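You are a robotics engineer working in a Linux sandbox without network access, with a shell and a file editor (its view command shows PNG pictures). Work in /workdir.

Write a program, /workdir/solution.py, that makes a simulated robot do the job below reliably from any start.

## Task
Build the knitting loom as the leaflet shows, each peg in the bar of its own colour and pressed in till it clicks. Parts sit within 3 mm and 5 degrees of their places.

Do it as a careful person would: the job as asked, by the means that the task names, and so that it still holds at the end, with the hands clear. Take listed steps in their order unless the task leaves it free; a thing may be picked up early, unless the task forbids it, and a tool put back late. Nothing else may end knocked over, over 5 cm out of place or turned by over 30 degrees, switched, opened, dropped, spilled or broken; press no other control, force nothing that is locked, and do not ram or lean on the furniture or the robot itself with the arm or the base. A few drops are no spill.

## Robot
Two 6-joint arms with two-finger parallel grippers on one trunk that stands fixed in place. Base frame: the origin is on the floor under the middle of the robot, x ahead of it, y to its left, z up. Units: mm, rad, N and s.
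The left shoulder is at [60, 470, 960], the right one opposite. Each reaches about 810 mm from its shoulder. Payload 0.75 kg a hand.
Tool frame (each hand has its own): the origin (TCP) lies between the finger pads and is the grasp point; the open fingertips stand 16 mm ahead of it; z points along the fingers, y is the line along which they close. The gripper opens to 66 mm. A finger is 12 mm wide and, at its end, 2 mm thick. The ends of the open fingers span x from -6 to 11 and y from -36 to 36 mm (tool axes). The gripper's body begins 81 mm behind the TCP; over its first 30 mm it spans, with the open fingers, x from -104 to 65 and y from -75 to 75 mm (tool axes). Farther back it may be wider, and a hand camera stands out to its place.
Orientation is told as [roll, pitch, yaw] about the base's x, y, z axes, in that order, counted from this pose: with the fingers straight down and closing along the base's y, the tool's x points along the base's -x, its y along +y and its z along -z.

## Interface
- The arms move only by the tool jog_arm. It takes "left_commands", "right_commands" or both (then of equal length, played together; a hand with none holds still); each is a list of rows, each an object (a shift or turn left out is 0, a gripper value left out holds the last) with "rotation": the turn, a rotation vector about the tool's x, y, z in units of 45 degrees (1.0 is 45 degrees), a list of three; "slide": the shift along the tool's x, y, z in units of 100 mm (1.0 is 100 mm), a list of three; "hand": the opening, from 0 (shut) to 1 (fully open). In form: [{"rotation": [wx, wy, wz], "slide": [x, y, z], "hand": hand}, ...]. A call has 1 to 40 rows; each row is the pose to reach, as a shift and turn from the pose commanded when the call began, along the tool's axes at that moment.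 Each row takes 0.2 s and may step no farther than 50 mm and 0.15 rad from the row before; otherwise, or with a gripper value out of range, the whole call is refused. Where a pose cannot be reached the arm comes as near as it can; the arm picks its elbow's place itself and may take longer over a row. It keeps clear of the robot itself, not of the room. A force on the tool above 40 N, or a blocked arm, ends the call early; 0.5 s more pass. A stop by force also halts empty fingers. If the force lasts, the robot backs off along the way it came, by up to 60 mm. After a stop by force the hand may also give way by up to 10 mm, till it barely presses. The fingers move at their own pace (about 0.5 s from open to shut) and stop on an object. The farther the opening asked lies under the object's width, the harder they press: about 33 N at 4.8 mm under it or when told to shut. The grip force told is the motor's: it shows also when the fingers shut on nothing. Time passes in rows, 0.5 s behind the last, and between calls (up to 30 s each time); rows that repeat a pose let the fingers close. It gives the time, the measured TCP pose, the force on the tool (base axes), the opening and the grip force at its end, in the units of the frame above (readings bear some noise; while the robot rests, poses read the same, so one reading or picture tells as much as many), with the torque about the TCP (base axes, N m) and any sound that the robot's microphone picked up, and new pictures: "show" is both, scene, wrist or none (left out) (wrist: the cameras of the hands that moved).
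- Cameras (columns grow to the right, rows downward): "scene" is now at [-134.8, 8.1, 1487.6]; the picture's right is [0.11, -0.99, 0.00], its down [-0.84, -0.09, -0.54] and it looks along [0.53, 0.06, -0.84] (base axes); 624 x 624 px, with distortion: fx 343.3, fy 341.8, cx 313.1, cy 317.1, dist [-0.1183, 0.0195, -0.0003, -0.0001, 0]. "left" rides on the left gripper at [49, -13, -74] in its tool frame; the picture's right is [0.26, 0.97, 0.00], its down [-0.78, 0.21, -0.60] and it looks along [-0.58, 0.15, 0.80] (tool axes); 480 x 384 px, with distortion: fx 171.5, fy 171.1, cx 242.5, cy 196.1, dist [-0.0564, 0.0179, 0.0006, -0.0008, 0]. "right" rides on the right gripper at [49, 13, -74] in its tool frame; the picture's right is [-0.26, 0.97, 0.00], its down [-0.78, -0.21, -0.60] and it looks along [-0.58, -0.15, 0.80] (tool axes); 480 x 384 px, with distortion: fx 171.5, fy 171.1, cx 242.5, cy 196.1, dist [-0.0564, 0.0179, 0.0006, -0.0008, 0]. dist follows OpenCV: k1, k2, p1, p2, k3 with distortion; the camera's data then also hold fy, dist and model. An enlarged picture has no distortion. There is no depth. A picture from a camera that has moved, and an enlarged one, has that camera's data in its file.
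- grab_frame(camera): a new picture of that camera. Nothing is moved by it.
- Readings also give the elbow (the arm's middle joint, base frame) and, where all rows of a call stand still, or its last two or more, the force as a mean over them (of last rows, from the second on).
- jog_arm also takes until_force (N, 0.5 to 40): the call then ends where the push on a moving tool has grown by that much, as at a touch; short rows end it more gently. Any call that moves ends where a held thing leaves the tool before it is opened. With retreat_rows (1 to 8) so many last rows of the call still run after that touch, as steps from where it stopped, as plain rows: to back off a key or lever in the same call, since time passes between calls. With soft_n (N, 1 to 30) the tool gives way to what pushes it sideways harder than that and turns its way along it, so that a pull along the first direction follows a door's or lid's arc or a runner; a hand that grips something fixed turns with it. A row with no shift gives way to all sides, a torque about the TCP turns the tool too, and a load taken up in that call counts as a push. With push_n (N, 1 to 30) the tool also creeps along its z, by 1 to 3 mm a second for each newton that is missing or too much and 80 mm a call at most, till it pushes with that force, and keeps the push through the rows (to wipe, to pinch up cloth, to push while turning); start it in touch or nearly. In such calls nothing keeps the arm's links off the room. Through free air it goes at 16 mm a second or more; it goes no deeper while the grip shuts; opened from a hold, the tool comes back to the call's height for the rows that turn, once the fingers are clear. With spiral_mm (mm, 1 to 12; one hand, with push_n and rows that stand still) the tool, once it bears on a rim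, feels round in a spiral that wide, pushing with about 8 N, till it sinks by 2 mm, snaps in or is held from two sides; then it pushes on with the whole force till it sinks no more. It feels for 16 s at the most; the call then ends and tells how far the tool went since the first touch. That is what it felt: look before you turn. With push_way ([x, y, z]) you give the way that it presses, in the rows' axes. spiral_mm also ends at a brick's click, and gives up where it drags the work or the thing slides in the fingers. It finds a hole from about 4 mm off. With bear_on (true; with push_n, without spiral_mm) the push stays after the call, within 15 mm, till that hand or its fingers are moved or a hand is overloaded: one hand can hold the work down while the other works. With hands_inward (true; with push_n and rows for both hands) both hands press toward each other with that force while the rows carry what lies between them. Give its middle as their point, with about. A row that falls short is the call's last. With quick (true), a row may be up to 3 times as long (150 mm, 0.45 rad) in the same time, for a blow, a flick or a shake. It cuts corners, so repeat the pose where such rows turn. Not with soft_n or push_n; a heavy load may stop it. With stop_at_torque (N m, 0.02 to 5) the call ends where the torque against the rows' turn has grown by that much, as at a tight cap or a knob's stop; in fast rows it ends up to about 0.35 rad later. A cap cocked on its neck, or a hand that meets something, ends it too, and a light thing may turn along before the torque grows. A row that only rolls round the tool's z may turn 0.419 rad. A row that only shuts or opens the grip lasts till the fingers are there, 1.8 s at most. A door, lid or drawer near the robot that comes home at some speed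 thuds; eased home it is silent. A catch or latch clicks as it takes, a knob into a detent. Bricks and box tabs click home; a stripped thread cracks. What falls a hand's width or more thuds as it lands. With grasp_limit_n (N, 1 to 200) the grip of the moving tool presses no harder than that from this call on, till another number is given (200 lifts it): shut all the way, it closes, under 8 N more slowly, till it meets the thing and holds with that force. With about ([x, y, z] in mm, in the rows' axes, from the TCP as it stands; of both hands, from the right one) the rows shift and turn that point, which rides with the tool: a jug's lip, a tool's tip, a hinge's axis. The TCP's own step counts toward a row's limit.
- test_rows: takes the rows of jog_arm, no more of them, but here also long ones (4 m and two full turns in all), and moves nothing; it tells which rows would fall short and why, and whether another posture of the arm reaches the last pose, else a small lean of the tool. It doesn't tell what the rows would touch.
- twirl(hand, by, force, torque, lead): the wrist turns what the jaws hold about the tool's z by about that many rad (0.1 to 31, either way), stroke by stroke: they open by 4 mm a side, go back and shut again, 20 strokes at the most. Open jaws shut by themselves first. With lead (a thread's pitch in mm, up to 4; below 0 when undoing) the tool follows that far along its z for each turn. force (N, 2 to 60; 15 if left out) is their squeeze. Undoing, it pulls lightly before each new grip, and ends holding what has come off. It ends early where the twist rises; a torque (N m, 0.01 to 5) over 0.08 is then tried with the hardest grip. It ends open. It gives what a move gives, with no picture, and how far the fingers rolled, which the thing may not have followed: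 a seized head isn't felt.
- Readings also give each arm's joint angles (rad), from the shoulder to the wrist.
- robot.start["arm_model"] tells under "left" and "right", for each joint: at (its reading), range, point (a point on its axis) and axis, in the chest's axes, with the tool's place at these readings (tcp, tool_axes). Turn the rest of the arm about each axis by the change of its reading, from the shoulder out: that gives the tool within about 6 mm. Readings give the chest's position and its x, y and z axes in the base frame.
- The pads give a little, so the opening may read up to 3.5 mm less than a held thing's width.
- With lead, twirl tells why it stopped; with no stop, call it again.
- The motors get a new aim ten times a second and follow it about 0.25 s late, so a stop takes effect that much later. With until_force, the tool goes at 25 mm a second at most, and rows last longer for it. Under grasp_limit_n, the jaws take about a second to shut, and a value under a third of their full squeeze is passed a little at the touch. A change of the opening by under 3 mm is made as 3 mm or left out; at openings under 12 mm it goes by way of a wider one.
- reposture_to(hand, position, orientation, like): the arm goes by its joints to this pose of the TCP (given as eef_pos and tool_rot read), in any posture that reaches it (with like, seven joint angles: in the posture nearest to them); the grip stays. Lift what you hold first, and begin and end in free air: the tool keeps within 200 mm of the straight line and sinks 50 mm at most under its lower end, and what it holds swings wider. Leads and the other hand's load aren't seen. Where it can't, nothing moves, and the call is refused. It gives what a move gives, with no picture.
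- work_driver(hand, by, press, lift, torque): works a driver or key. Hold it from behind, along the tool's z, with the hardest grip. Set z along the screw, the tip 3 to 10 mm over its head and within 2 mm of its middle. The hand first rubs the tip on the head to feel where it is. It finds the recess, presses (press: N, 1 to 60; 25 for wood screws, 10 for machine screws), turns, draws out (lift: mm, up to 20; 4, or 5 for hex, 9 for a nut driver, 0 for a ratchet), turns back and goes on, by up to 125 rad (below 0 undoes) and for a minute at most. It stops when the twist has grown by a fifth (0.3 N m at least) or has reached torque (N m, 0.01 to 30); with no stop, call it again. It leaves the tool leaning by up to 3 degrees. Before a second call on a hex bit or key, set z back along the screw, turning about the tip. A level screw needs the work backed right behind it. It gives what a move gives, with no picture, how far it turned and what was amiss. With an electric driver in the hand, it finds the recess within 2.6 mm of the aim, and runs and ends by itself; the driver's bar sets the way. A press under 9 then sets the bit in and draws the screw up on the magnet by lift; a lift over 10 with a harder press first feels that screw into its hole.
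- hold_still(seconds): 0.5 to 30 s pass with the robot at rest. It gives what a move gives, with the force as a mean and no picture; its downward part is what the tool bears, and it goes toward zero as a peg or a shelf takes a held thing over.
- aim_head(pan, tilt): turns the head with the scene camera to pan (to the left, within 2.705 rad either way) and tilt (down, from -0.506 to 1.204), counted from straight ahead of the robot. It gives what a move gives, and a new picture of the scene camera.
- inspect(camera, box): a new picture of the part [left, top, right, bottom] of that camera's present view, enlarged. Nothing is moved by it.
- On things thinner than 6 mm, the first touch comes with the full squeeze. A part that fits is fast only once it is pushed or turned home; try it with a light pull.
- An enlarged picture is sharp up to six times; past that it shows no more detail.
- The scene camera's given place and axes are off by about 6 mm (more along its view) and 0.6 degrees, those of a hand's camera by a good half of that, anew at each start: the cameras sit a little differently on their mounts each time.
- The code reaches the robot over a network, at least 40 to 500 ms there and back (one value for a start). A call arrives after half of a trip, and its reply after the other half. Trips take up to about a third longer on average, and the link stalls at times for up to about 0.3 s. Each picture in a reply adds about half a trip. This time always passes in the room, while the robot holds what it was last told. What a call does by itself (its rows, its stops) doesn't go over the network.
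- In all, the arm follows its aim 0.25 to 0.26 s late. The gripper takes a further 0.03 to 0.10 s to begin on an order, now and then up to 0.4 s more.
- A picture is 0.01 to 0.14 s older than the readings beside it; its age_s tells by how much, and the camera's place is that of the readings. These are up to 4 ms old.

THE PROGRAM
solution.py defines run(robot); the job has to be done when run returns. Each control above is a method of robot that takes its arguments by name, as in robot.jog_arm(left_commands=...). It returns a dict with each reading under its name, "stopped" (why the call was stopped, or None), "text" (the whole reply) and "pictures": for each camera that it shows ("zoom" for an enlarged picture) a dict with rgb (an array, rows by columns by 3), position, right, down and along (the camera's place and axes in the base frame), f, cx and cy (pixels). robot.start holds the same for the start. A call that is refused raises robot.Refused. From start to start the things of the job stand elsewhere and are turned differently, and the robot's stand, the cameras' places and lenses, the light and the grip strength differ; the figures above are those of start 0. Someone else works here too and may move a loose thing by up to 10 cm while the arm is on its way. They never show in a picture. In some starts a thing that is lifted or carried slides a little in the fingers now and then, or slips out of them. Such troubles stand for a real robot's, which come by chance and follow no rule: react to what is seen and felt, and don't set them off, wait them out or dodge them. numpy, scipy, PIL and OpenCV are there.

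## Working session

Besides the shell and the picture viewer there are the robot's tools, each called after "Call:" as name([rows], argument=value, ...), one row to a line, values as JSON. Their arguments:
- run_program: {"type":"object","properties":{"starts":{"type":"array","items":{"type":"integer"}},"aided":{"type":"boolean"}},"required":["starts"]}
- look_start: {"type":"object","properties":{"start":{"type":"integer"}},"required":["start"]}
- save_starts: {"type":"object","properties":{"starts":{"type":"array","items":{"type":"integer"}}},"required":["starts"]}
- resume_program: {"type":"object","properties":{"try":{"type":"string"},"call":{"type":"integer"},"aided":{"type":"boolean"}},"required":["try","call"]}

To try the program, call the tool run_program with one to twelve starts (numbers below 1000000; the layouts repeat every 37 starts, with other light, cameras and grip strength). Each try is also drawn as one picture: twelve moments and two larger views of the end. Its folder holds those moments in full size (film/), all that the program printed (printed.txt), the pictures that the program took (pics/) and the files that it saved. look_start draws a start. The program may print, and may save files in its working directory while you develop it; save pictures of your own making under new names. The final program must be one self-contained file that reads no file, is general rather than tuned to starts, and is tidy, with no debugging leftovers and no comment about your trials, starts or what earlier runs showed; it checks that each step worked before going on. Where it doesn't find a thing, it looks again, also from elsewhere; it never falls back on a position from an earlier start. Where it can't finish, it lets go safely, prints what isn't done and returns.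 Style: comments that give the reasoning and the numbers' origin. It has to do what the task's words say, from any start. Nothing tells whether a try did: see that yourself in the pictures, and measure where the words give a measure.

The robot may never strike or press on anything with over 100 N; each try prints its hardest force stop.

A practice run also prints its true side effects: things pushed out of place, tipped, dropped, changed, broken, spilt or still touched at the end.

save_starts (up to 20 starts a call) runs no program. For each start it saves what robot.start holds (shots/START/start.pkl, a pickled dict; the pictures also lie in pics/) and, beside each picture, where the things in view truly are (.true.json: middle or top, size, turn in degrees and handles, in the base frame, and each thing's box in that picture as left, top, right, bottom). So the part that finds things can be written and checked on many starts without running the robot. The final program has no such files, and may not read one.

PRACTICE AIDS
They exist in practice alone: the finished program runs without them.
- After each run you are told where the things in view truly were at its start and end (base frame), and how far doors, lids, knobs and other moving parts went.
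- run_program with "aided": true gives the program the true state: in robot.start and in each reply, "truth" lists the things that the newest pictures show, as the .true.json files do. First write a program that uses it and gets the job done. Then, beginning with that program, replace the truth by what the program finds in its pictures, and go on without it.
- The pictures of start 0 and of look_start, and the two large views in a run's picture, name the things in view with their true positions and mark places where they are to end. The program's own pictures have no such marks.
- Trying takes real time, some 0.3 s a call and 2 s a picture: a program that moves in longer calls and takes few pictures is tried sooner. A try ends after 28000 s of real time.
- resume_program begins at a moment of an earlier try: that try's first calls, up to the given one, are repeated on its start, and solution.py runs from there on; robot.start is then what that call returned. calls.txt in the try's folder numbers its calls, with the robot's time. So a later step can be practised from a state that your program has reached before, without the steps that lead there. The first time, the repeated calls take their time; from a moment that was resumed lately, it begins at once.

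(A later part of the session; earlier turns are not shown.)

Call:
run_program(starts=[160,161,265,422,411,341,263,340,335,337,271,276], aided=true)

```text
start 160: the program ran to its end; ended at 1109 s after 670 calls; force stops 0; side effects: none; picture: runs/051_start160/film.png
truly, at the start (base frame, mm): loom bar middle [462.0, 144.0, 749.0], turned 1.0 degrees; loom bar middle [433.0, 75.0, 749.0], turned 26.0 degrees; loom bar middle [326.0, 46.0, 749.0], turned 76.0 degrees; loom bar middle [617.0, 112.0, 749.0], turned 114.0 degrees; loom peg middle [441.0, -72.0, 770.0], turned 79.0 degrees; loom peg middle [547.0, -93.0, 770.0], turned 79.0 degrees; loom peg middle [413.0, -28.0, 770.0], turned 79.0 degrees; loom peg middle [519.0, -48.0, 770.0], turned 79.0 degrees; loom peg middle [484.0, -42.0, 770.0], turned 79.0 degrees; loom peg middle [590.0, -62.0, 770.0], turned 79.0 degrees; loom peg middle [512.0, -86.0, 770.0], turned 79.0 degrees; loom peg middle [583.0, -99.0, 770.0], turned 79.0 degrees; loom peg middle [448.0, -35.0, 770.0], turned 79.0 degrees; loom peg middle [477.0, -79.0, 770.0], turned 79.0 degrees; loom peg middle [554.0, -55.0, 770.0], turned 79.0 degrees; loom peg middle [406.0, -65.0, 770.0], turned 79.0 degrees
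truly, at the end (base frame, mm): loom bar middle [354.0, 136.0, 749.0], turned -1.0 degrees; loom bar middle [352.0, 46.0, 749.0], turned -1.0 degrees; loom bar middle [308.0, 92.0, 749.0], turned 89.0 degrees; loom bar middle [398.0, 91.0, 749.0], turned 89.0 degrees; loom peg middle [369.0, 136.0, 768.0], turned 74.0 degrees; loom peg middle [309.0, 137.0, 768.0], turned 126.0 degrees; loom peg middle [307.0, 47.0, 768.0], turned 90.0 degrees; loom peg middle [397.0, 46.0, 768.0], turned 96.0 degrees; loom peg middle [399.0, 136.0, 768.0], turned 113.0 degrees; loom peg middle [339.0, 137.0, 768.0], turned 103.0 degrees; loom peg middle [367.0, 46.0, 768.0], turned 105.0 degrees; loom peg middle [337.0, 47.0, 768.0], turned 132.0 degrees; loom peg middle [309.0, 107.0, 768.0], turned 93.0 degrees; loom peg middle [479.0, -79.0, 770.0], turned 77.0 degrees; loom peg middle [398.0, 106.0, 768.0], turned 102.0 degrees; loom peg middle [398.0, 76.0, 768.0], turned 143.0 degrees
Looking again: cannot make out the pink bar.
Looking again: cannot make out the pink peg.
Looking again: cannot make out the rack.
Looking again: no grip on the purple peg.
Looking again: cannot make out the yellow peg.
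Looking again: cannot make out the rack.
Looking again: cannot make out the rack.
Looking again: cannot make out the rack.
Looking again: cannot make out the rack.
Looking again: cannot make out the rack.
Looking again: cannot make out the rack.
Looking again: cannot make out the yellow peg.
Looking again: cannot make out the yellow peg.
Not done: a yellow peg

start 161: the program ran to its end; ended at 1033 s after 498 calls; force stops 0; side effects: none; picture: runs/051_start161/film.png
truly, at the start (base frame, mm): loom bar middle [434.0, 193.0, 749.0], turned 9.0 degrees; loom bar middle [483.0, 81.0, 749.0], turned 5.0 degrees; loom bar middle [285.0, 74.0, 749.0], turned 95.0 degrees; loom bar middle [590.0, 66.0, 749.0], turned 101.0 degrees; loom peg middle [425.0, -120.0, 770.0], turned 92.0 degrees; loom peg middle [533.0, -116.0, 770.0], turned 92.0 degrees; loom peg middle [387.0, -83.0, 770.0], turned 92.0 degrees; loom peg middle [495.0, -79.0, 770.0], turned 92.0 degrees; loom peg middle [459.0, -81.0, 770.0], turned 92.0 degrees; loom peg middle [567.0, -77.0, 770.0], turned 92.0 degrees; loom peg middle [497.0, -117.0, 770.0], turned 92.0 degrees; loom peg middle [569.0, -115.0, 770.0], turned 92.0 degrees; loom peg middle [423.0, -82.0, 770.0], turned 92.0 degrees; loom peg middle [461.0, -119.0, 770.0], turned 92.0 degrees; loom peg middle [531.0, -78.0, 770.0], turned 92.0 degrees; loom peg middle [389.0, -121.0, 770.0], turned 92.0 degrees
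truly, at the end (base frame, mm): loom bar middle [352.0, 123.0, 749.0], turned -9.0 degrees; loom bar middle [339.0, 34.0, 749.0], turned -9.0 degrees; loom bar middle [301.0, 86.0, 749.0], turned 81.0 degrees; loom bar middle [390.0, 72.0, 749.0], turned 81.0 degrees; loom peg middle [338.0, 126.0, 768.0], turned 144.0 degrees; loom peg middle [308.0, 130.0, 768.0], turned 123.0 degrees; loom peg middle [324.0, 37.0, 768.0], turned 104.0 degrees; loom peg middle [294.0, 41.0, 768.0], turned 115.0 degrees; loom peg middle [367.0, 121.0, 768.0], turned 115.0 degrees; loom peg middle [397.0, 116.0, 768.0], turned 129.0 degrees; loom peg middle [383.0, 27.0, 768.0], turned 108.0 degrees; loom peg middle [354.0, 32.0, 768.0], turned 99.0 degrees; loom peg middle [299.0, 71.0, 768.0], turned 110.0 degrees; loom peg middle [303.0, 101.0, 768.0], turned 116.0 degrees; loom peg middle [393.0, 86.0, 768.0], turned 110.0 degrees; loom peg middle [388.0, 57.0, 768.0], turned 91.0 degrees
Looking again: cannot make out the yellow bar.
The loom is built: four bars joined and twelve pegs clicked in.

start 265: the program ran to its end; ended at 827 s after 487 calls; force stops 0; side effects: none; picture: runs/051_start265/film.png
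truly, at the start (base frame, mm): loom bar middle [430.0, 179.0, 749.0], turned 18.0 degrees; loom bar middle [435.0, 79.0, 749.0], turned -2.0 degrees; loom bar middle [334.0, 69.0, 749.0], turned 90.0 degrees; loom bar middle [552.0, 82.0, 749.0], turned 85.0 degrees; loom peg middle [421.0, -102.0, 770.0], turned 93.0 degrees; loom peg middle [529.0, -96.0, 770.0], turned 93.0 degrees; loom peg middle [383.0, -66.0, 770.0], turned 93.0 degrees; loom peg middle [491.0, -60.0, 770.0], turned 93.0 degrees; loom peg middle [455.0, -62.0, 770.0], turned 93.0 degrees; loom peg middle [563.0, -56.0, 770.0], turned 93.0 degrees; loom peg middle [493.0, -98.0, 770.0], turned 93.0 degrees; loom peg middle [565.0, -94.0, 770.0], turned 93.0 degrees; loom peg middle [419.0, -64.0, 770.0], turned 93.0 degrees; loom peg middle [457.0, -100.0, 770.0], turned 93.0 degrees; loom peg middle [527.0, -58.0, 770.0], turned 93.0 degrees; loom peg middle [385.0, -104.0, 770.0], turned 93.0 degrees
truly, at the end (base frame, mm): loom bar middle [377.0, 109.0, 749.0], turned -19.0 degrees; loom bar middle [349.0, 24.0, 749.0], turned -19.0 degrees; loom bar middle [321.0, 81.0, 749.0], turned 72.0 degrees; loom bar middle [406.0, 52.0, 749.0], turned 72.0 degrees; loom peg middle [363.0, 114.0, 768.0], turned 140.0 degrees; loom peg middle [335.0, 124.0, 768.0], turned 123.0 degrees; loom peg middle [335.0, 29.0, 768.0], turned 106.0 degrees; loom peg middle [307.0, 38.0, 768.0], turned 112.0 degrees; loom peg middle [420.0, 95.0, 768.0], turned 143.0 degrees; loom peg middle [392.0, 104.0, 768.0], turned 116.0 degrees; loom peg middle [392.0, 9.0, 768.0], turned 106.0 degrees; loom peg middle [364.0, 19.0, 768.0], turned 97.0 degrees; loom peg middle [326.0, 95.0, 768.0], turned 108.0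 degrees; loom peg middle [316.0, 67.0, 768.0], turned 113.0 degrees; loom peg middle [411.0, 66.0, 768.0], turned 106.0 degrees; loom peg middle [401.0, 38.0, 768.0], turned 89.0 degrees
The loom is built: four bars joined and twelve pegs clicked in.

start 422: the program ran to its end; ended at 745 s after 468 calls; force stops 0; side effects: none; picture: runs/051_start422/film.png
truly, at the start (base frame, mm): loom bar middle [415.0, 161.0, 749.0], turned -6.0 degrees; loom bar middle [414.0, -7.0, 749.0], turned -16.0 degrees; loom bar middle [300.0, 92.0, 749.0], turned 106.0 degrees; loom bar middle [589.0, 75.0, 749.0], turned 62.0 degrees; loom peg middle [371.0, -104.0, 770.0], turned 90.0 degrees; loom peg middle [479.0, -104.0, 770.0], turned 90.0 degrees; loom peg middle [335.0, -66.0, 770.0], turned 90.0 degrees; loom peg middle [443.0, -66.0, 770.0], turned 90.0 degrees; loom peg middle [407.0, -66.0, 770.0], turned 90.0 degrees; loom peg middle [515.0, -66.0, 770.0], turned 90.0 degrees; loom peg middle [443.0, -104.0, 770.0], turned 90.0 degrees; loom peg middle [515.0, -104.0, 770.0], turned 90.0 degrees; loom peg middle [371.0, -66.0, 770.0], turned 90.0 degrees; loom peg middle [407.0, -104.0, 770.0], turned 90.0 degrees; loom peg middle [479.0, -66.0, 770.0], turned 90.0 degrees; loom peg middle [335.0, -104.0, 770.0], turned 90.0 degrees
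truly, at the end (base frame, mm): loom bar middle [391.0, 100.0, 749.0], turned -33.0 degrees; loom bar middle [342.0, 25.0, 749.0], turned -33.0 degrees; loom bar middle [329.0, 87.0, 749.0], turned -123.0 degrees; loom bar middle [404.0, 38.0, 749.0], turned 57.0 degrees; loom peg middle [428.0, 76.0, 768.0], turned 104.0 degrees; loom peg middle [403.0, 92.0, 768.0], turned 127.0 degrees; loom peg middle [304.0, 50.0, 768.0], turned 87.0 degrees; loom peg middle [379.0, 0.0, 768.0], turned 86.0 degrees; loom peg middle [353.0, 125.0, 768.0], turned 87.0 degrees; loom peg middle [378.0, 109.0, 768.0], turned 134.0 degrees; loom peg middle [354.0, 17.0, 768.0], turned 114.0 degrees; loom peg middle [329.0, 33.0, 768.0], turned 116.0 degrees; loom peg middle [337.0, 100.0, 768.0], turned 126.0 degrees; loom peg middle [321.0, 75.0, 768.0], turned 108.0 degrees; loom peg middle [412.0, 50.0, 768.0], turned 85.0 degrees; loom peg middle [396.0, 25.0, 768.0], turned 62.0 degrees
The loom is built: four bars joined and twelve pegs clicked in.

start 411: the program ran to its end; ended at 719 s after 451 calls; force stops 0; side effects: none; picture: runs/051_start411/film.png
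truly, at the start (base frame, mm): loom bar middle [427.0, 262.0, 749.0], turned 23.0 degrees; loom bar middle [404.0, 118.0, 749.0], turned 2.0 degrees; loom bar middle [309.0, 219.0, 749.0], turned 79.0 degrees; loom bar middle [620.0, 193.0, 749.0], turned 114.0 degrees; loom peg middle [423.0, 8.0, 770.0], turned 100.0 degrees; loom peg middle [530.0, 27.0, 770.0], turned 100.0 degrees; loom peg middle [381.0, 39.0, 770.0], turned 100.0 degrees; loom peg middle [488.0, 58.0, 770.0], turned 100.0 degrees; loom peg middle [452.0, 52.0, 770.0], turned 100.0 degrees; loom peg middle [494.0, 21.0, 770.0], turned 100.0 degrees; loom peg middle [565.0, 33.0, 770.0], turned 100.0 degrees; loom peg middle [417.0, 45.0, 770.0], turned 100.0 degrees; loom peg middle [459.0, 14.0, 770.0], turned 100.0 degrees; loom peg middle [523.0, 64.0, 770.0], turned 100.0 degrees; loom peg middle [388.0, 2.0, 770.0], turned 100.0 degrees; loom leaflet middle [500.0, 447.0, 873.0], turned -9.0 degrees
truly, at the end (base frame, mm): loom bar middle [489.0, 237.0, 749.0], turned -33.0 degrees; loom bar middle [440.0, 161.0, 749.0], turned -33.0 degrees; loom bar middle [427.0, 223.0, 749.0], turned 57.0 degrees; loom bar middle [503.0, 175.0, 749.0], turned 57.0 degrees; loom peg middle [451.0, 261.0, 768.0], turned 109.0 degrees; loom peg middle [502.0, 229.0, 768.0], turned 119.0 degrees; loom peg middle [478.0, 137.0, 768.0], turned 103.0 degrees; loom peg middle [403.0, 186.0, 768.0], turned 78.0 degrees; loom peg middle [527.0, 212.0, 768.0], turned 129.0 degrees; loom peg middle [477.0, 245.0, 768.0], turned 119.0 degrees; loom peg middle [428.0, 169.0, 768.0], turned 75.0 degrees; loom peg middle [453.0, 153.0, 768.0], turned 111.0 degrees; loom peg middle [419.0, 211.0, 768.0],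 turned 119.0 degrees; loom peg middle [435.0, 236.0, 768.0], turned 159.0 degrees; loom peg middle [495.0, 162.0, 768.0], turned 110.0 degrees; loom peg middle [511.0, 187.0, 768.0], turned 133.0 degrees
The loom is built: four bars joined and twelve pegs clicked in.

start 341: the program ran to its end; ended at 878 s after 520 calls; force stops 0; side effects: none; picture: runs/051_start341/film.png
truly, at the start (base frame, mm): loom bar middle [452.0, 133.0, 749.0], turned -17.0 degrees; loom bar middle [438.0, 44.0, 749.0], turned 15.0 degrees; loom bar middle [338.0, 167.0, 749.0], turned 101.0 degrees; loom bar middle [621.0, 86.0, 749.0], turned 116.0 degrees; loom peg middle [400.0, -73.0, 770.0], turned 83.0 degrees; loom peg middle [507.0, -87.0, 770.0], turned 83.0 degrees; loom peg middle [369.0, -31.0, 770.0], turned 83.0 degrees; loom peg middle [476.0, -45.0, 770.0], turned 83.0 degrees; loom peg middle [440.0, -40.0, 770.0], turned 83.0 degrees; loom peg middle [547.0, -54.0, 770.0], turned 83.0 degrees; loom peg middle [471.0, -83.0, 770.0], turned 83.0 degrees; loom peg middle [543.0, -92.0, 770.0], turned 83.0 degrees; loom peg middle [405.0, -36.0, 770.0], turned 83.0 degrees; loom peg middle [435.0, -78.0, 770.0], turned 83.0 degrees; loom peg middle [512.0, -50.0, 770.0], turned 83.0 degrees; loom peg middle [364.0, -69.0, 770.0], turned 83.0 degrees
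truly, at the end (base frame, mm): loom bar middle [360.0, 130.0, 749.0], turned -8.0 degrees; loom bar middle [348.0, 41.0, 749.0], turned -8.0 degrees; loom bar middle [309.0, 92.0, 749.0], turned 82.0 degrees; loom bar middle [399.0, 79.0, 749.0], turned 82.0 degrees; loom peg middle [316.0, 136.0, 768.0], turned 77.0 degrees; loom peg middle [375.0, 128.0, 768.0], turned 72.0 degrees; loom peg middle [393.0, 34.0, 768.0], turned 87.0 degrees; loom peg middle [304.0, 47.0, 768.0], turned 101.0 degrees; loom peg middle [405.0, 123.0, 768.0], turned 101.0 degrees; loom peg middle [346.0, 132.0, 768.0], turned 90.0 degrees; loom peg middle [333.0, 43.0, 768.0], turned 130.0 degrees; loom peg middle [363.0, 38.0, 768.0], turned 87.0 degrees; loom peg middle [312.0, 106.0, 768.0], turned 94.0 degrees; loom peg middle [307.0, 77.0, 768.0], turned 89.0 degrees; loom peg middle [401.0, 93.0, 768.0], turned 87.0 degrees; loom peg middle [397.0, 64.0, 768.0], turned 111.0 degrees
Looking again: cannot make out the yellow bar.
The loom is built: four bars joined and twelve pegs clicked in.

start 263: the program ran to its end; ended at 700 s after 416 calls; force stops 0; side effects: none; picture: runs/051_start263/film.png
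truly, at the start (base frame, mm): loom bar middle [427.0, 262.0, 749.0], turned 23.0 degrees; loom bar middle [404.0, 118.0, 749.0], turned 2.0 degrees; loom bar middle [309.0, 219.0, 749.0], turned 79.0 degrees; loom bar middle [620.0, 193.0, 749.0], turned 114.0 degrees; loom peg middle [423.0, 8.0, 770.0], turned 100.0 degrees; loom peg middle [530.0, 27.0, 770.0], turned 100.0 degrees; loom peg middle [381.0, 39.0, 770.0], turned 100.0 degrees; loom peg middle [488.0, 58.0, 770.0], turned 100.0 degrees; loom peg middle [452.0, 52.0, 770.0], turned 100.0 degrees; loom peg middle [558.0, 71.0, 770.0], turned 100.0 degrees; loom peg middle [494.0, 21.0, 770.0], turned 100.0 degrees; loom peg middle [565.0, 33.0, 770.0], turned 100.0 degrees; loom peg middle [417.0, 46.0, 770.0], turned 100.0 degrees; loom peg middle [459.0, 14.0, 770.0], turned 100.0 degrees; loom peg middle [523.0, 64.0, 770.0], turned 100.0 degrees; loom peg middle [388.0, 2.0, 770.0], turned 100.0 degrees
truly, at the end (base frame, mm): loom bar middle [492.0, 227.0, 749.0], turned -36.0 degrees; loom bar middle [438.0, 154.0, 749.0], turned -36.0 degrees; loom bar middle [429.0, 217.0, 749.0], turned 54.0 degrees; loom bar middle [501.0, 164.0, 749.0], turned 54.0 degrees; loom peg middle [456.0, 253.0, 768.0], turned 160.0 degrees; loom peg middle [504.0, 218.0, 768.0], turned 114.0 degrees; loom peg middle [475.0, 127.0, 768.0], turned 107.0 degrees; loom peg middle [402.0, 181.0, 768.0], turned 77.0 degrees; loom peg middle [528.0, 200.0, 768.0], turned 101.0 degrees; loom peg middle [480.0, 235.0, 768.0], turned 121.0 degrees; loom peg middle [426.0, 163.0, 768.0], turned 72.0 degrees; loom peg middle [450.0, 145.0, 768.0], turned 107.0 degrees; loom peg middle [420.0, 205.0, 768.0], turned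 115.0 degrees; loom peg middle [438.0, 229.0, 768.0], turned 154.0 degrees; loom peg middle [492.0, 152.0, 768.0], turned 103.0 degrees; loom peg middle [510.0, 176.0, 768.0], turned 119.0 degrees
The loom is built: four bars joined and twelve pegs clicked in.

start 340: the program ran to its end; ended at 947 s after 544 calls; force stops 0; side effects: none; picture: runs/051_start340/film.png
truly, at the start (base frame, mm): loom bar middle [456.0, 178.0, 749.0], turned 1.0 degrees; loom bar middle [489.0, 83.0, 749.0], turned -2.0 degrees; loom bar middle [306.0, 193.0, 749.0], turned 105.0 degrees; loom bar middle [608.0, 100.0, 749.0], turned 105.0 degrees; loom peg middle [388.0, -87.0, 770.0], turned 99.0 degrees; loom peg middle [495.0, -71.0, 770.0], turned 99.0 degrees; loom peg middle [347.0, -55.0, 770.0], turned 99.0 degrees; loom peg middle [453.0, -39.0, 770.0], turned 99.0 degrees; loom peg middle [418.0, -44.0, 770.0], turned 99.0 degrees; loom peg middle [525.0, -28.0, 770.0], turned 99.0 degrees; loom peg middle [459.0, -76.0, 770.0], turned 99.0 degrees; loom peg middle [530.0, -65.0, 770.0], turned 99.0 degrees; loom peg middle [382.0, -50.0, 770.0], turned 99.0 degrees; loom peg middle [424.0, -82.0, 770.0], turned 99.0 degrees; loom peg middle [489.0, -33.0, 770.0], turned 99.0 degrees; loom peg middle [353.0, -93.0, 770.0], turned 99.0 degrees
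truly, at the end (base frame, mm): loom bar middle [354.0, 108.0, 749.0], turned -1.0 degrees; loom bar middle [354.0, 18.0, 749.0], turned -1.0 degrees; loom bar middle [309.0, 63.0, 749.0], turned 90.0 degrees; loom bar middle [399.0, 62.0, 749.0], turned 90.0 degrees; loom peg middle [339.0, 108.0, 768.0], turned 102.0 degrees; loom peg middle [309.0, 108.0, 768.0], turned 133.0 degrees; loom peg middle [339.0, 18.0, 768.0], turned 51.0 degrees; loom peg middle [309.0, 18.0, 768.0], turned 114.0 degrees; loom peg middle [399.0, 107.0, 768.0], turned 91.0 degrees; loom peg middle [369.0, 107.0, 768.0], turned 129.0 degrees; loom peg middle [399.0, 17.0, 768.0], turned 108.0 degrees; loom peg middle [369.0, 17.0, 768.0], turned 100.0 degrees; loom peg middle [309.0, 48.0, 768.0], turned 111.0 degrees; loom peg middle [310.0, 78.0, 768.0], turned 115.0 degrees; loom peg middle [399.0, 77.0, 768.0], turned 107.0 degrees; loom peg middle [399.0, 47.0, 768.0], turned 86.0 degrees
The loom is built: four bars joined and twelve pegs clicked in.

start 335: the program ran to its end; ended at 854 s after 461 calls; force stops 0; side effects: none; picture: runs/051_start335/film.png
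truly, at the start (base frame, mm): loom bar middle [424.0, 167.0, 749.0], turned 6.0 degrees; loom bar middle [479.0, 81.0, 749.0], turned -3.0 degrees; loom bar middle [357.0, 63.0, 749.0], turned 91.0 degrees; loom bar middle [615.0, 146.0, 749.0], turned 123.0 degrees; loom peg middle [447.0, -72.0, 770.0], turned 72.0 degrees; loom peg middle [550.0, -105.0, 770.0], turned 72.0 degrees; loom peg middle [425.0, -25.0, 770.0], turned 72.0 degrees; loom peg middle [528.0, -58.0, 770.0], turned 72.0 degrees; loom peg middle [493.0, -47.0, 770.0], turned 72.0 degrees; loom peg middle [596.0, -80.0, 770.0], turned 72.0 degrees; loom peg middle [516.0, -94.0, 770.0], turned 72.0 degrees; loom peg middle [584.0, -116.0, 770.0], turned 72.0 degrees; loom peg middle [459.0, -36.0, 770.0], turned 72.0 degrees; loom peg middle [482.0, -83.0, 770.0], turned 72.0 degrees; loom peg middle [562.0, -69.0, 770.0], turned 72.0 degrees; loom peg middle [413.0, -61.0, 770.0], turned 72.0 degrees
truly, at the end (base frame, mm): loom bar middle [344.0, 130.0, 749.0], turned -3.0 degrees; loom bar middle [340.0, 40.0, 749.0], turned -3.0 degrees; loom bar middle [297.0, 87.0, 749.0], turned 88.0 degrees; loom bar middle [387.0, 82.0, 749.0], turned 88.0 degrees; loom peg middle [359.0, 129.0, 768.0], turned 64.0 degrees; loom peg middle [299.0, 132.0, 768.0], turned 84.0 degrees; loom peg middle [385.0, 37.0, 768.0], turned 77.0 degrees; loom peg middle [295.0, 42.0, 768.0], turned 97.0 degrees; loom peg middle [388.0, 127.0, 768.0], turned 78.0 degrees; loom peg middle [329.0, 130.0, 768.0], turned 97.0 degrees; loom peg middle [325.0, 41.0, 768.0], turned 98.0 degrees; loom peg middle [355.0, 39.0, 768.0], turned 87.0 degrees; loom peg middle [298.0, 102.0, 768.0], turned 89.0 degrees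; loom peg middle [297.0, 72.0, 768.0], turned 96.0 degrees; loom peg middle [387.0, 97.0, 768.0], turned 94.0 degrees; loom peg middle [386.0, 67.0, 768.0], turned 76.0 degrees
Looking again: cannot make out the teal bar.
The loom is built: four bars joined and twelve pegs clicked in.

start 337: the program ran to its end; ended at 716 s after 443 calls; force stops 0; side effects: none; picture: runs/051_start337/film.png
truly, at the start (base frame, mm): loom bar middle [427.0, 262.0, 749.0], turned 23.0 degrees; loom bar middle [404.0, 118.0, 749.0], turned 2.0 degrees; loom bar middle [309.0, 219.0, 749.0], turned 79.0 degrees; loom bar middle [620.0, 193.0, 749.0], turned 114.0 degrees; loom peg middle [423.0, 8.0, 770.0], turned 100.0 degrees; loom peg middle [530.0, 27.0, 770.0], turned 100.0 degrees; loom peg middle [381.0, 39.0, 770.0], turned 100.0 degrees; loom peg middle [488.0, 58.0, 770.0], turned 100.0 degrees; loom peg middle [452.0, 52.0, 770.0], turned 100.0 degrees; loom peg middle [558.0, 70.0, 770.0], turned 100.0 degrees; loom peg middle [494.0, 21.0, 770.0], turned 100.0 degrees; loom peg middle [565.0, 33.0, 770.0], turned 100.0 degrees; loom peg middle [417.0, 45.0, 770.0], turned 100.0 degrees; loom peg middle [459.0, 14.0, 770.0], turned 100.0 degrees; loom peg middle [523.0, 64.0, 770.0], turned 100.0 degrees; loom peg middle [388.0, 2.0, 770.0], turned 100.0 degrees
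truly, at the end (base frame, mm): loom bar middle [481.0, 248.0, 749.0], turned -33.0 degrees; loom bar middle [433.0, 172.0, 749.0], turned -33.0 degrees; loom bar middle [419.0, 235.0, 749.0], turned 57.0 degrees; loom bar middle [495.0, 186.0, 749.0], turned 57.0 degrees; loom peg middle [443.0, 272.0, 768.0], turned 109.0 degrees; loom peg middle [494.0, 240.0, 768.0], turned 127.0 degrees; loom peg middle [471.0, 148.0, 768.0], turned 98.0 degrees; loom peg middle [395.0, 197.0, 768.0], turned 79.0 degrees; loom peg middle [519.0, 224.0, 768.0], turned 123.0 degrees; loom peg middle [469.0, 256.0, 768.0], turned 76.0 degrees; loom peg middle [420.0, 180.0, 768.0], turned 73.0 degrees; loom peg middle [445.0, 164.0, 768.0], turned 107.0 degrees; loom peg middle [411.0, 222.0, 768.0], turned 115.0 degrees; loom peg middle [427.0, 247.0, 768.0], turned 154.0 degrees; loom peg middle [487.0, 173.0, 768.0], turned 104.0 degrees; loom peg middle [503.0, 199.0, 768.0], turned 139.0 degrees
The loom is built: four bars joined and twelve pegs clicked in.

start 271: the program ran to its end; ended at 318 s after 171 calls; force stops 0; side effects: none; picture: runs/051_start271/film.png
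truly, at the start (base frame, mm): loom bar middle [462.0, 144.0, 749.0], turned 1.0 degrees; loom bar middle [433.0, 75.0, 749.0], turned 26.0 degrees; loom bar middle [326.0, 46.0, 749.0], turned 76.0 degrees; loom bar middle [617.0, 112.0, 749.0], turned 114.0 degrees; loom peg middle [441.0, -72.0, 770.0], turned 79.0 degrees; loom peg middle [547.0, -93.0, 770.0], turned 79.0 degrees; loom peg middle [413.0, -28.0, 770.0], turned 79.0 degrees; loom peg middle [519.0, -48.0, 770.0], turned 79.0 degrees; loom peg middle [484.0, -42.0, 770.0], turned 79.0 degrees; loom peg middle [590.0, -62.0, 770.0], turned 79.0 degrees; loom peg middle [512.0, -86.0, 770.0], turned 79.0 degrees; loom peg middle [583.0, -99.0, 770.0], turned 79.0 degrees; loom peg middle [448.0, -35.0, 770.0], turned 79.0 degrees; loom peg middle [477.0, -79.0, 770.0], turned 79.0 degrees; loom peg middle [554.0, -55.0, 770.0], turned 79.0 degrees; loom peg middle [406.0, -65.0, 770.0], turned 79.0 degrees
truly, at the end (base frame, mm): loom bar middle [347.0, 127.0, 749.0], turned 1.0 degrees; loom bar middle [348.0, 37.0, 749.0], turned 1.0 degrees; loom bar middle [303.0, 81.0, 749.0], turned 91.0 degrees; loom bar middle [617.0, 112.0, 749.0], turned 114.0 degrees; loom peg middle [441.0, -72.0, 770.0], turned 79.0 degrees; loom peg middle [547.0, -93.0, 770.0], turned 79.0 degrees; loom peg middle [413.0, -28.0, 770.0], turned 79.0 degrees; loom peg middle [519.0, -48.0, 770.0], turned 79.0 degrees; loom peg middle [484.0, -42.0, 770.0], turned 79.0 degrees; loom peg middle [590.0, -62.0, 770.0], turned 79.0 degrees; loom peg middle [512.0, -86.0, 770.0], turned 79.0 degrees; loom peg middle [583.0, -99.0, 770.0], turned 79.0 degrees; loom peg middle [448.0, -35.0, 770.0], turned 79.0 degrees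; loom peg middle [477.0, -79.0, 770.0], turned 79.0 degrees; loom peg middle [554.0, -55.0, 770.0], turned 79.0 degrees; loom peg middle [406.0, -65.0, 770.0], turned 79.0 degrees
Looking again: cannot find all the parts.
Looking again: cannot find all the parts.
Looking again: cannot find all the parts.
Looking again: cannot find all the parts.
Looking again: cannot find all the parts.
Looking again: cannot find all the parts.
Looking again: cannot find all the parts.
Looking again: cannot find all the parts.
Not done: the yellow bar, the purple bar, a pink peg, a pink peg, a teal peg, a teal peg, a pink peg, a pink peg, a teal peg, a teal peg, a purple peg, a purple peg, a yellow peg, a yellow peg

start 276: the program ran to its end; ended at 859 s after 530 calls; force stops 0; side effects: none; picture: runs/051_start276/film.png
truly, at the start (base frame, mm): loom bar middle [486.0, 156.0, 749.0], turned 30.0 degrees; loom bar middle [483.0, 61.0, 749.0], turned -7.0 degrees; loom bar middle [304.0, 40.0, 749.0], turned 73.0 degrees; loom bar middle [629.0, 116.0, 749.0], turned 65.0 degrees; loom peg middle [465.0, -101.0, 770.0], turned 103.0 degrees; loom peg middle [571.0, -78.0, 770.0], turned 103.0 degrees; loom peg middle [422.0, -72.0, 770.0], turned 103.0 degrees; loom peg middle [527.0, -48.0, 770.0], turned 103.0 degrees; loom peg middle [492.0, -56.0, 770.0], turned 103.0 degrees; loom peg middle [598.0, -33.0, 770.0], turned 103.0 degrees; loom peg middle [536.0, -85.0, 770.0], turned 103.0 degrees; loom peg middle [606.0, -70.0, 770.0], turned 103.0 degrees; loom peg middle [457.0, -64.0, 770.0], turned 103.0 degrees; loom peg middle [500.0, -93.0, 770.0], turned 103.0 degrees; loom peg middle [562.0, -41.0, 770.0], turned 103.0 degrees;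 loom peg middle [430.0, -109.0, 770.0], turned 103.0 degrees
truly, at the end (base frame, mm): loom bar middle [344.0, 92.0, 749.0], turned 1.0 degrees; loom bar middle [345.0, 2.0, 749.0], turned 1.0 degrees; loom bar middle [299.0, 46.0, 749.0], turned 91.0 degrees; loom bar middle [389.0, 47.0, 749.0], turned -89.0 degrees; loom peg middle [299.0, 91.0, 768.0], turned 128.0 degrees; loom peg middle [389.0, 93.0, 768.0], turned 126.0 degrees; loom peg middle [300.0, 1.0, 768.0], turned 109.0 degrees; loom peg middle [360.0, 2.0, 768.0], turned 103.0 degrees; loom peg middle [359.0, 92.0, 768.0], turned 127.0 degrees; loom peg middle [329.0, 92.0, 768.0], turned 161.0 degrees; loom peg middle [390.0, 3.0, 768.0], turned 120.0 degrees; loom peg middle [330.0, 2.0, 768.0], turned 153.0 degrees; loom peg middle [299.0, 61.0, 768.0], turned 120.0 degrees; loom peg middle [300.0, 31.0, 768.0], turned 141.0 degrees; loom peg middle [390.0, 33.0, 768.0], turned 149.0 degrees; loom peg middle [389.0, 63.0, 768.0], turned 106.0 degrees
The loom is built: four bars joined and twelve pegs clicked in.
```

```bash
cd /workdir; cat sh.sh; cat /tmp/st.py; cat replay.py; cat hooks.py
```

```text
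# sh.sh RUN from to : compact log
sed -n "$2,$3p" /workdir/runs/$1/log.txt | grep -v "${X:-choose_socket}" | sed 's/ close z / /; s/\[ *-\?[0-9.]\+ \+-\?[0-9.]\+ \+-\?[0-9.]\+ \+-\?[0-9.]\+ \+-\?[0-9.]\+ \+-\?[0-9.]\+ *\]//; s/^ *//; s/ODD.*grip/grip/; s/  */ /g' | cut -c1-${W:-130}
exec(open('/workdir/prog.py').read()); exec(open('/workdir/dbg.py').read())
import io,zlib,sys
class Refused(Exception): pass
class Upk(pickle.Unpickler):
    def persistent_load(s,k): return None if k in('spy','big') else globals()[k]
def calls(run): return sorted(int(os.path.basename(f)[:-2]) for f in glob.glob(f'/workdir/runs/{run}/st/*.z'))
def state(run,c):
    b=Upk(io.BytesIO(zlib.decompress(open(f'/workdir/runs/{run}/st/{c}.z','rb').read()))).load()
    return b
def states(run):
    S=[]; f=open(f'/workdir/runs/{run}/states.pkl','rb')
    while True:
        try: S.append(pickle.load(f))
        except EOFError: return S
import sys,pickle,glob
exec(open('/workdir/prog.py').read()); exec(open('/workdir/dbg.py').read())
SH={c:bar_shape(c) for c in NAMES}; RK=rack_shape(); PG=PegShape()
def load(run):
    d=glob.glob('/workdir/runs/'+run+'*')[0] if not run.startswith('/') else run; S=[]; f=open(d+'/states.pkl','rb')
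    while True:
        try: S.append(pickle.load(f))
        except EOFError: break
    calls=[int(l.split()[0]) for l in open(d+'/calls.txt') if l.split()[0].isdigit() and l.split()[3] in('grab_frame','inspect','aim_head')]
    pics=[p for p in sorted(glob.glob(d+'/pics/*.png'),key=lambda p:int(os.path.basename(p).split('_')[0])) if '/000_' not in p]
    m=dict(zip(calls[-len(pics):],pics))
    for s in S: s['pic']=m.get(s['call'])
    return S
def after(s):
    v=View(loadpic(s['pic']),s['gain']); v.T=s['T']; parts=[]
    for n,c,T,fo,held in s['parts']:
        p=Part(PG if 'peg' in n else SH[c] if 'bar' in n else RK,T); p.colour=c; p.focus,p.isheld=fo,held; parts.append(p)
    return v,parts,[Part(FingerShape(s['opening']),s['pose'])] if s['opening'] else []
PAL=np.array([(128,128,128),(160,160,0),(200,120,255),(0,230,230),(200,0,130),(60,110,170),(0,0,0),(255,255,255)],np.uint8)
def lab(v,sc=1.5): return cv2.resize(PAL[v.labels],None,fx=sc,fy=sc,interpolation=cv2.INTER_NEAREST)
def before(s):
    q=s['pre']; b=Bench(); P=[]
    for n,c,T,h in q['parts']:
        p=Part(PG if 'peg' in n else SH[c] if 'bar' in n else RK,T); p.colour=c; P.append(p)
        if 'peg' in n: b.pegs.append(p)
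        elif 'bar' in n: b.bars[c]=p
        else: b.rack=p
    for p,(n,c,T,h) in zip(P,q['parts']): p.host=P[h] if h>=0 else None
    for side,h in zip(('left','right'),q['held']):
        hand=Hand.__new__(Hand); hand.side=side; hand.held=P[h] if h>=0 else None; b.hands.append(hand)
    eye=b.hands[q['side']=='right'] if q['side'] else Head(None)
    eye.__dict__.update({k:(x.copy() if hasattr(x,'copy') else x) for k,x in q['eye'].items()})
    v=View(loadpic(s['pic']),s['gain']); v.T=q['T']
    return b,eye,v,[P[i] for i in q['focus']],q['look']

N=[0]; SPY=[None]; _match=Bench.match
def match(self,eye,view,focus,look):
    P=self.parts; pre=dict(parts=[(p.name,p.colour,p.T,P.index(p.host) if p.host else -1) for p in P],focus=[P.index(p) for p in focus],look=look,held=[P.index(h.held) if h.held else -1 for h in self.hands],T=view.T,side=getattr(eye,'side',None),
        eye={k:copy(getattr(eye,k)) for k in('reading','error','camera','opening','grip') if hasattr(eye,k)})
    [setattr(p,'tally',0*p.tally) for p in self.parts]; ok=_match(self,eye,view,focus,look); N[0]+=1
    parts=self.standing()+([eye.held] if eye.held else []); tag={FIRST_LOOK:'FIRST',AFTER_TRAVEL:'wide',CLOSE_LOOK:'close'}.get(look,'other')
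    odd=[p for p in self.standing() if p not in self.pegs and seen(p)>=60 and support(p)<.4 and p not in focus]
    f=lambda ps:' '.join('%s %d:%.2f'%(p.name.replace(' ','')[:7]+p.name[-3:-2],seen(*self.group(p)),support(*self.group(p))) for p in ps)
    L(f' v{N[0]:03d} c{SPY[0].n}',getattr(eye,'side','head')[0],tag,'z' if view.focal[0]>200 else 'w','OK' if ok else 'NO',(eye.error*S6).round(1),f(focus if hasattr(eye,'side') else [p for p in parts if not p.host]),('ODD '+f(odd)) if odd and ok else '',
      ('grip %s %s'%(eye.grip[:3,3].round(1),(eye.grip[:3,2]*57.3).round(0))) if eye.held else '')
    cv2.imwrite(f'v{N[0]:03d}.jpg',overlay(view,parts,[eye.fingers()] if hasattr(eye,'side') else [],1.5 if hasattr(eye,'side') else 1,f'{N[0]} {tag} {ok}'),[1,80])
    pickle.dump(dict(pre=pre,ok=ok,call=SPY[0].n,T=view.T,gain=eye.gain,parts=[(p.name,p.colour,p.T,p in focus,p is eye.held) for p in parts],pose=eye.pose,opening=getattr(eye,'opening',0)),open('states.pkl','ab'))
    return ok
Bench.match=match
def logged(cls,name,show=lambda a,r:''):
    fn=getattr(cls,name) if cls else globals()[name]
    def w(*a,**k):
        if cls is Builder and name not in('miss','check_bars','check_pegs','press_peg'): L(f'{name} c{SPY[0].n} t{SPY[0].clock:.0f}',*[x.name if isinstance(x,Part) else x.side if isinstance(x,Hand) else x for x in a[1:] if isinstance(x,(Part,Hand,tuple))])
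        t=time.time(); r=fn(*a,**k); s=show(a,r)
        if s: L('     ',name,s,'(%.1fs)'%(time.time()-t) if time.time()-t>.3 else '')
        return r
    if cls: setattr(cls,name,w)
    else: globals()[name]=w
P3=lambda T:'%.1f %.1f %.1f'%(T[0,3],T[1,3],np.degrees(heading(T[:3,0])))
for n in('survey','pick_bar','lay','pick_peg','examine','insert','press_peg','give_up'):
    if hasattr(Builder,n): logged(Builder,n)
logged(Builder,'miss',lambda a,r:'%.2f h%.1f a%.1f'%(r[0],r[1],r[2]*57.3)+' F%s w%.1f lag%s'%(a[1].force.round(0),a[1].opening,a[1].lag[:3].round(1)))
logged(Bench,'seek',lambda a,r:f'{a[2].name} {r} {P3(a[2].T)} {seen(a[2]):.0f}:{support(a[2]):.2f}')
logged(Bench,'seek_held',lambda a,r:f'{seen(a[1].held):.0f}:{support(a[1].held):.2f} {a[1].grip[:3,3]} x{a[1].grip[:3,0]*57.3} z{a[1].grip[:3,2]*57.3} w{a[1].opening}')
logged(Hand,'find_camera',lambda a,r:'None' if r is None else f'{a[0].side} {(difference(r,a[0].told_camera)*S6)} pad {apply(a[0].told_camera@inverse(r),PAD)-PAD}')
logged(Bench,'locate',lambda a,r:str((a[1].error*S6).round(1)))
logged(Builder,'check_bars',lambda a,r:f'{a[0].joined} '+' '.join('%.2f'%a[0].off_place(c) for c in PLACES))
logged(Builder,'check_pegs',lambda a,r:' '.join('%.1f/%.2f'%(p.T[2,3]-a[0].seat(h)[2],support(p)) for h,p in a[0].placed().items()))
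_print=print
def print(*a,**k):
    if 'file' not in k: L('PRINT',*a)
    _print(*a,**k)
logged(Hand,'press',lambda a,r:f'{a[2]} {r} F{a[0].force}')
logged(None,'choose_site',lambda a,r:P3(r)); logged(None,'choose_aside',lambda a,r:P3(r))
logged(None,'choose_bar_grasp',lambda a,r:f'{r[0].side} {r[1][:3,3]} z{r[1][:3,2]} y{r[1][:3,1]} {r[2]} {r[3]} strain {r[0].strain(a[1].T@r[1]):.1f}')
logged(None,'choose_peg',lambda a,r:f'{r[0].side} {r[1].T[:2,3]} yaw {r[2][0]:.2f} off {r[2][0]-heading(r[1].T[:3,3]-r[0].arm.shoulder):.2f} tilt {r[2][1]}')
0 and logged(Bench,'seek_peg',lambda a,r:f'{a[2].name} {r} {a[2].middle} axis {a[2].T[:3,2]} host {a[2].host and a[2].host.name} perched {a[2].perched}')
_fp=Bench.fit_peg
def fit_peg(self,view,peg,guesses,reaches,screens=()):
    g=list(guesses); ok=_fp(self,view,peg,g,reaches,screens); N2[0]+=1; S=[p for p in self.standing() if p is not peg]+list(screens); fit(view,[peg],[Freedom([peg],[1e-3]*6)],(2,),S)
    L(f'      fit_peg p{N2[0]} c{SPY[0].n} {len(g)} {peg.name} {ok} {peg.middle} axis {peg.T[:3,2]} host {peg.host and peg.host.name} perched {peg.perched} {seen(peg):.0f}:{support(peg):.2f}',
      'TRUE',sorted([(t['centre'],t['yaw'],t['tilt']) for t in SPY[0].truth or [] if 'peg' in t['name']],key=lambda t:np.linalg.norm(t[0]-peg.middle))[:1])
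    cv2.imwrite(f'p{N2[0]}.jpg',overlay(view,[peg],S,1.5,f'p{N2[0]} {ok}')); return ok
Bench.fit_peg=fit_peg; N2=[0]
logged(None,'choose_pinch',lambda a,r:f'{r[0].side} tilt {tilt_of(inverse(r[1])):.2f} open {r[2]:.0f} z{(a[1].T@r[1])[:3,2]} strain {r[0].strain(a[1].T@r[1]):.1f} effort {effort(a[0],r[0],a[1].T@r[1],a[1]):.1f}')
logged(None,'choose_peg_aside',lambda a,r:f'{r[:3,3]} axis {r[:3,2]}')
logged(None,'choose_socket',lambda a,r:f'{a[1].side} tilt {tilt_of(a[2]):.2f} cost {r[0]:.1f} {None if r[1] is None else r[1][:2,3]}')
logged(None,'notch_offset',lambda a,r:'%.2f'%r)
import io,base64,zlib
class Pk(pickle.Pickler):
    def persistent_id(s,o):
        if isinstance(o,Spy): return 'spy'
        if isinstance(o,type) and o.__name__ in globals() and globals()[o.__name__] is o and o.__module__==Builder.__module__: return o.__name__
        if isinstance(o,np.ndarray) and o.size>150000: return 'big'
class Upk(pickle.Unpickler):
    def persistent_load(s,k): return SPY[0] if k=='spy' else None if k=='big' else globals()[k]
_step=Builder.step
def step(self):
    f=io.BytesIO(); Pk(f,2).dump(self); os.makedirs('st',exist_ok=True); open('st/%d.z'%SPY[0].n,'wb').write(zlib.compress(f.getvalue())); return _step(self)
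Builder.step=step
_run=run
def run(robot):
    import traceback
    SPY[0]=Spy(robot); t=time.time()
    try:
        if 'RESUME' in globals():
            SPY[0].n=RESUME[0]; b=Upk(io.BytesIO(zlib.decompress(base64.b64decode(RESUME[1])))).load(); b.work(RESUME[2:]==(1,)) or b.give_up()
        else: _run(SPY[0])
    except Exception: L(traceback.format_exc()); print(traceback.format_exc().strip().split('\n')[-1][-120:])
    L('END calls',SPY[0].n,'clock',SPY[0].clock,'real %.0f'%(time.time()-t))
```

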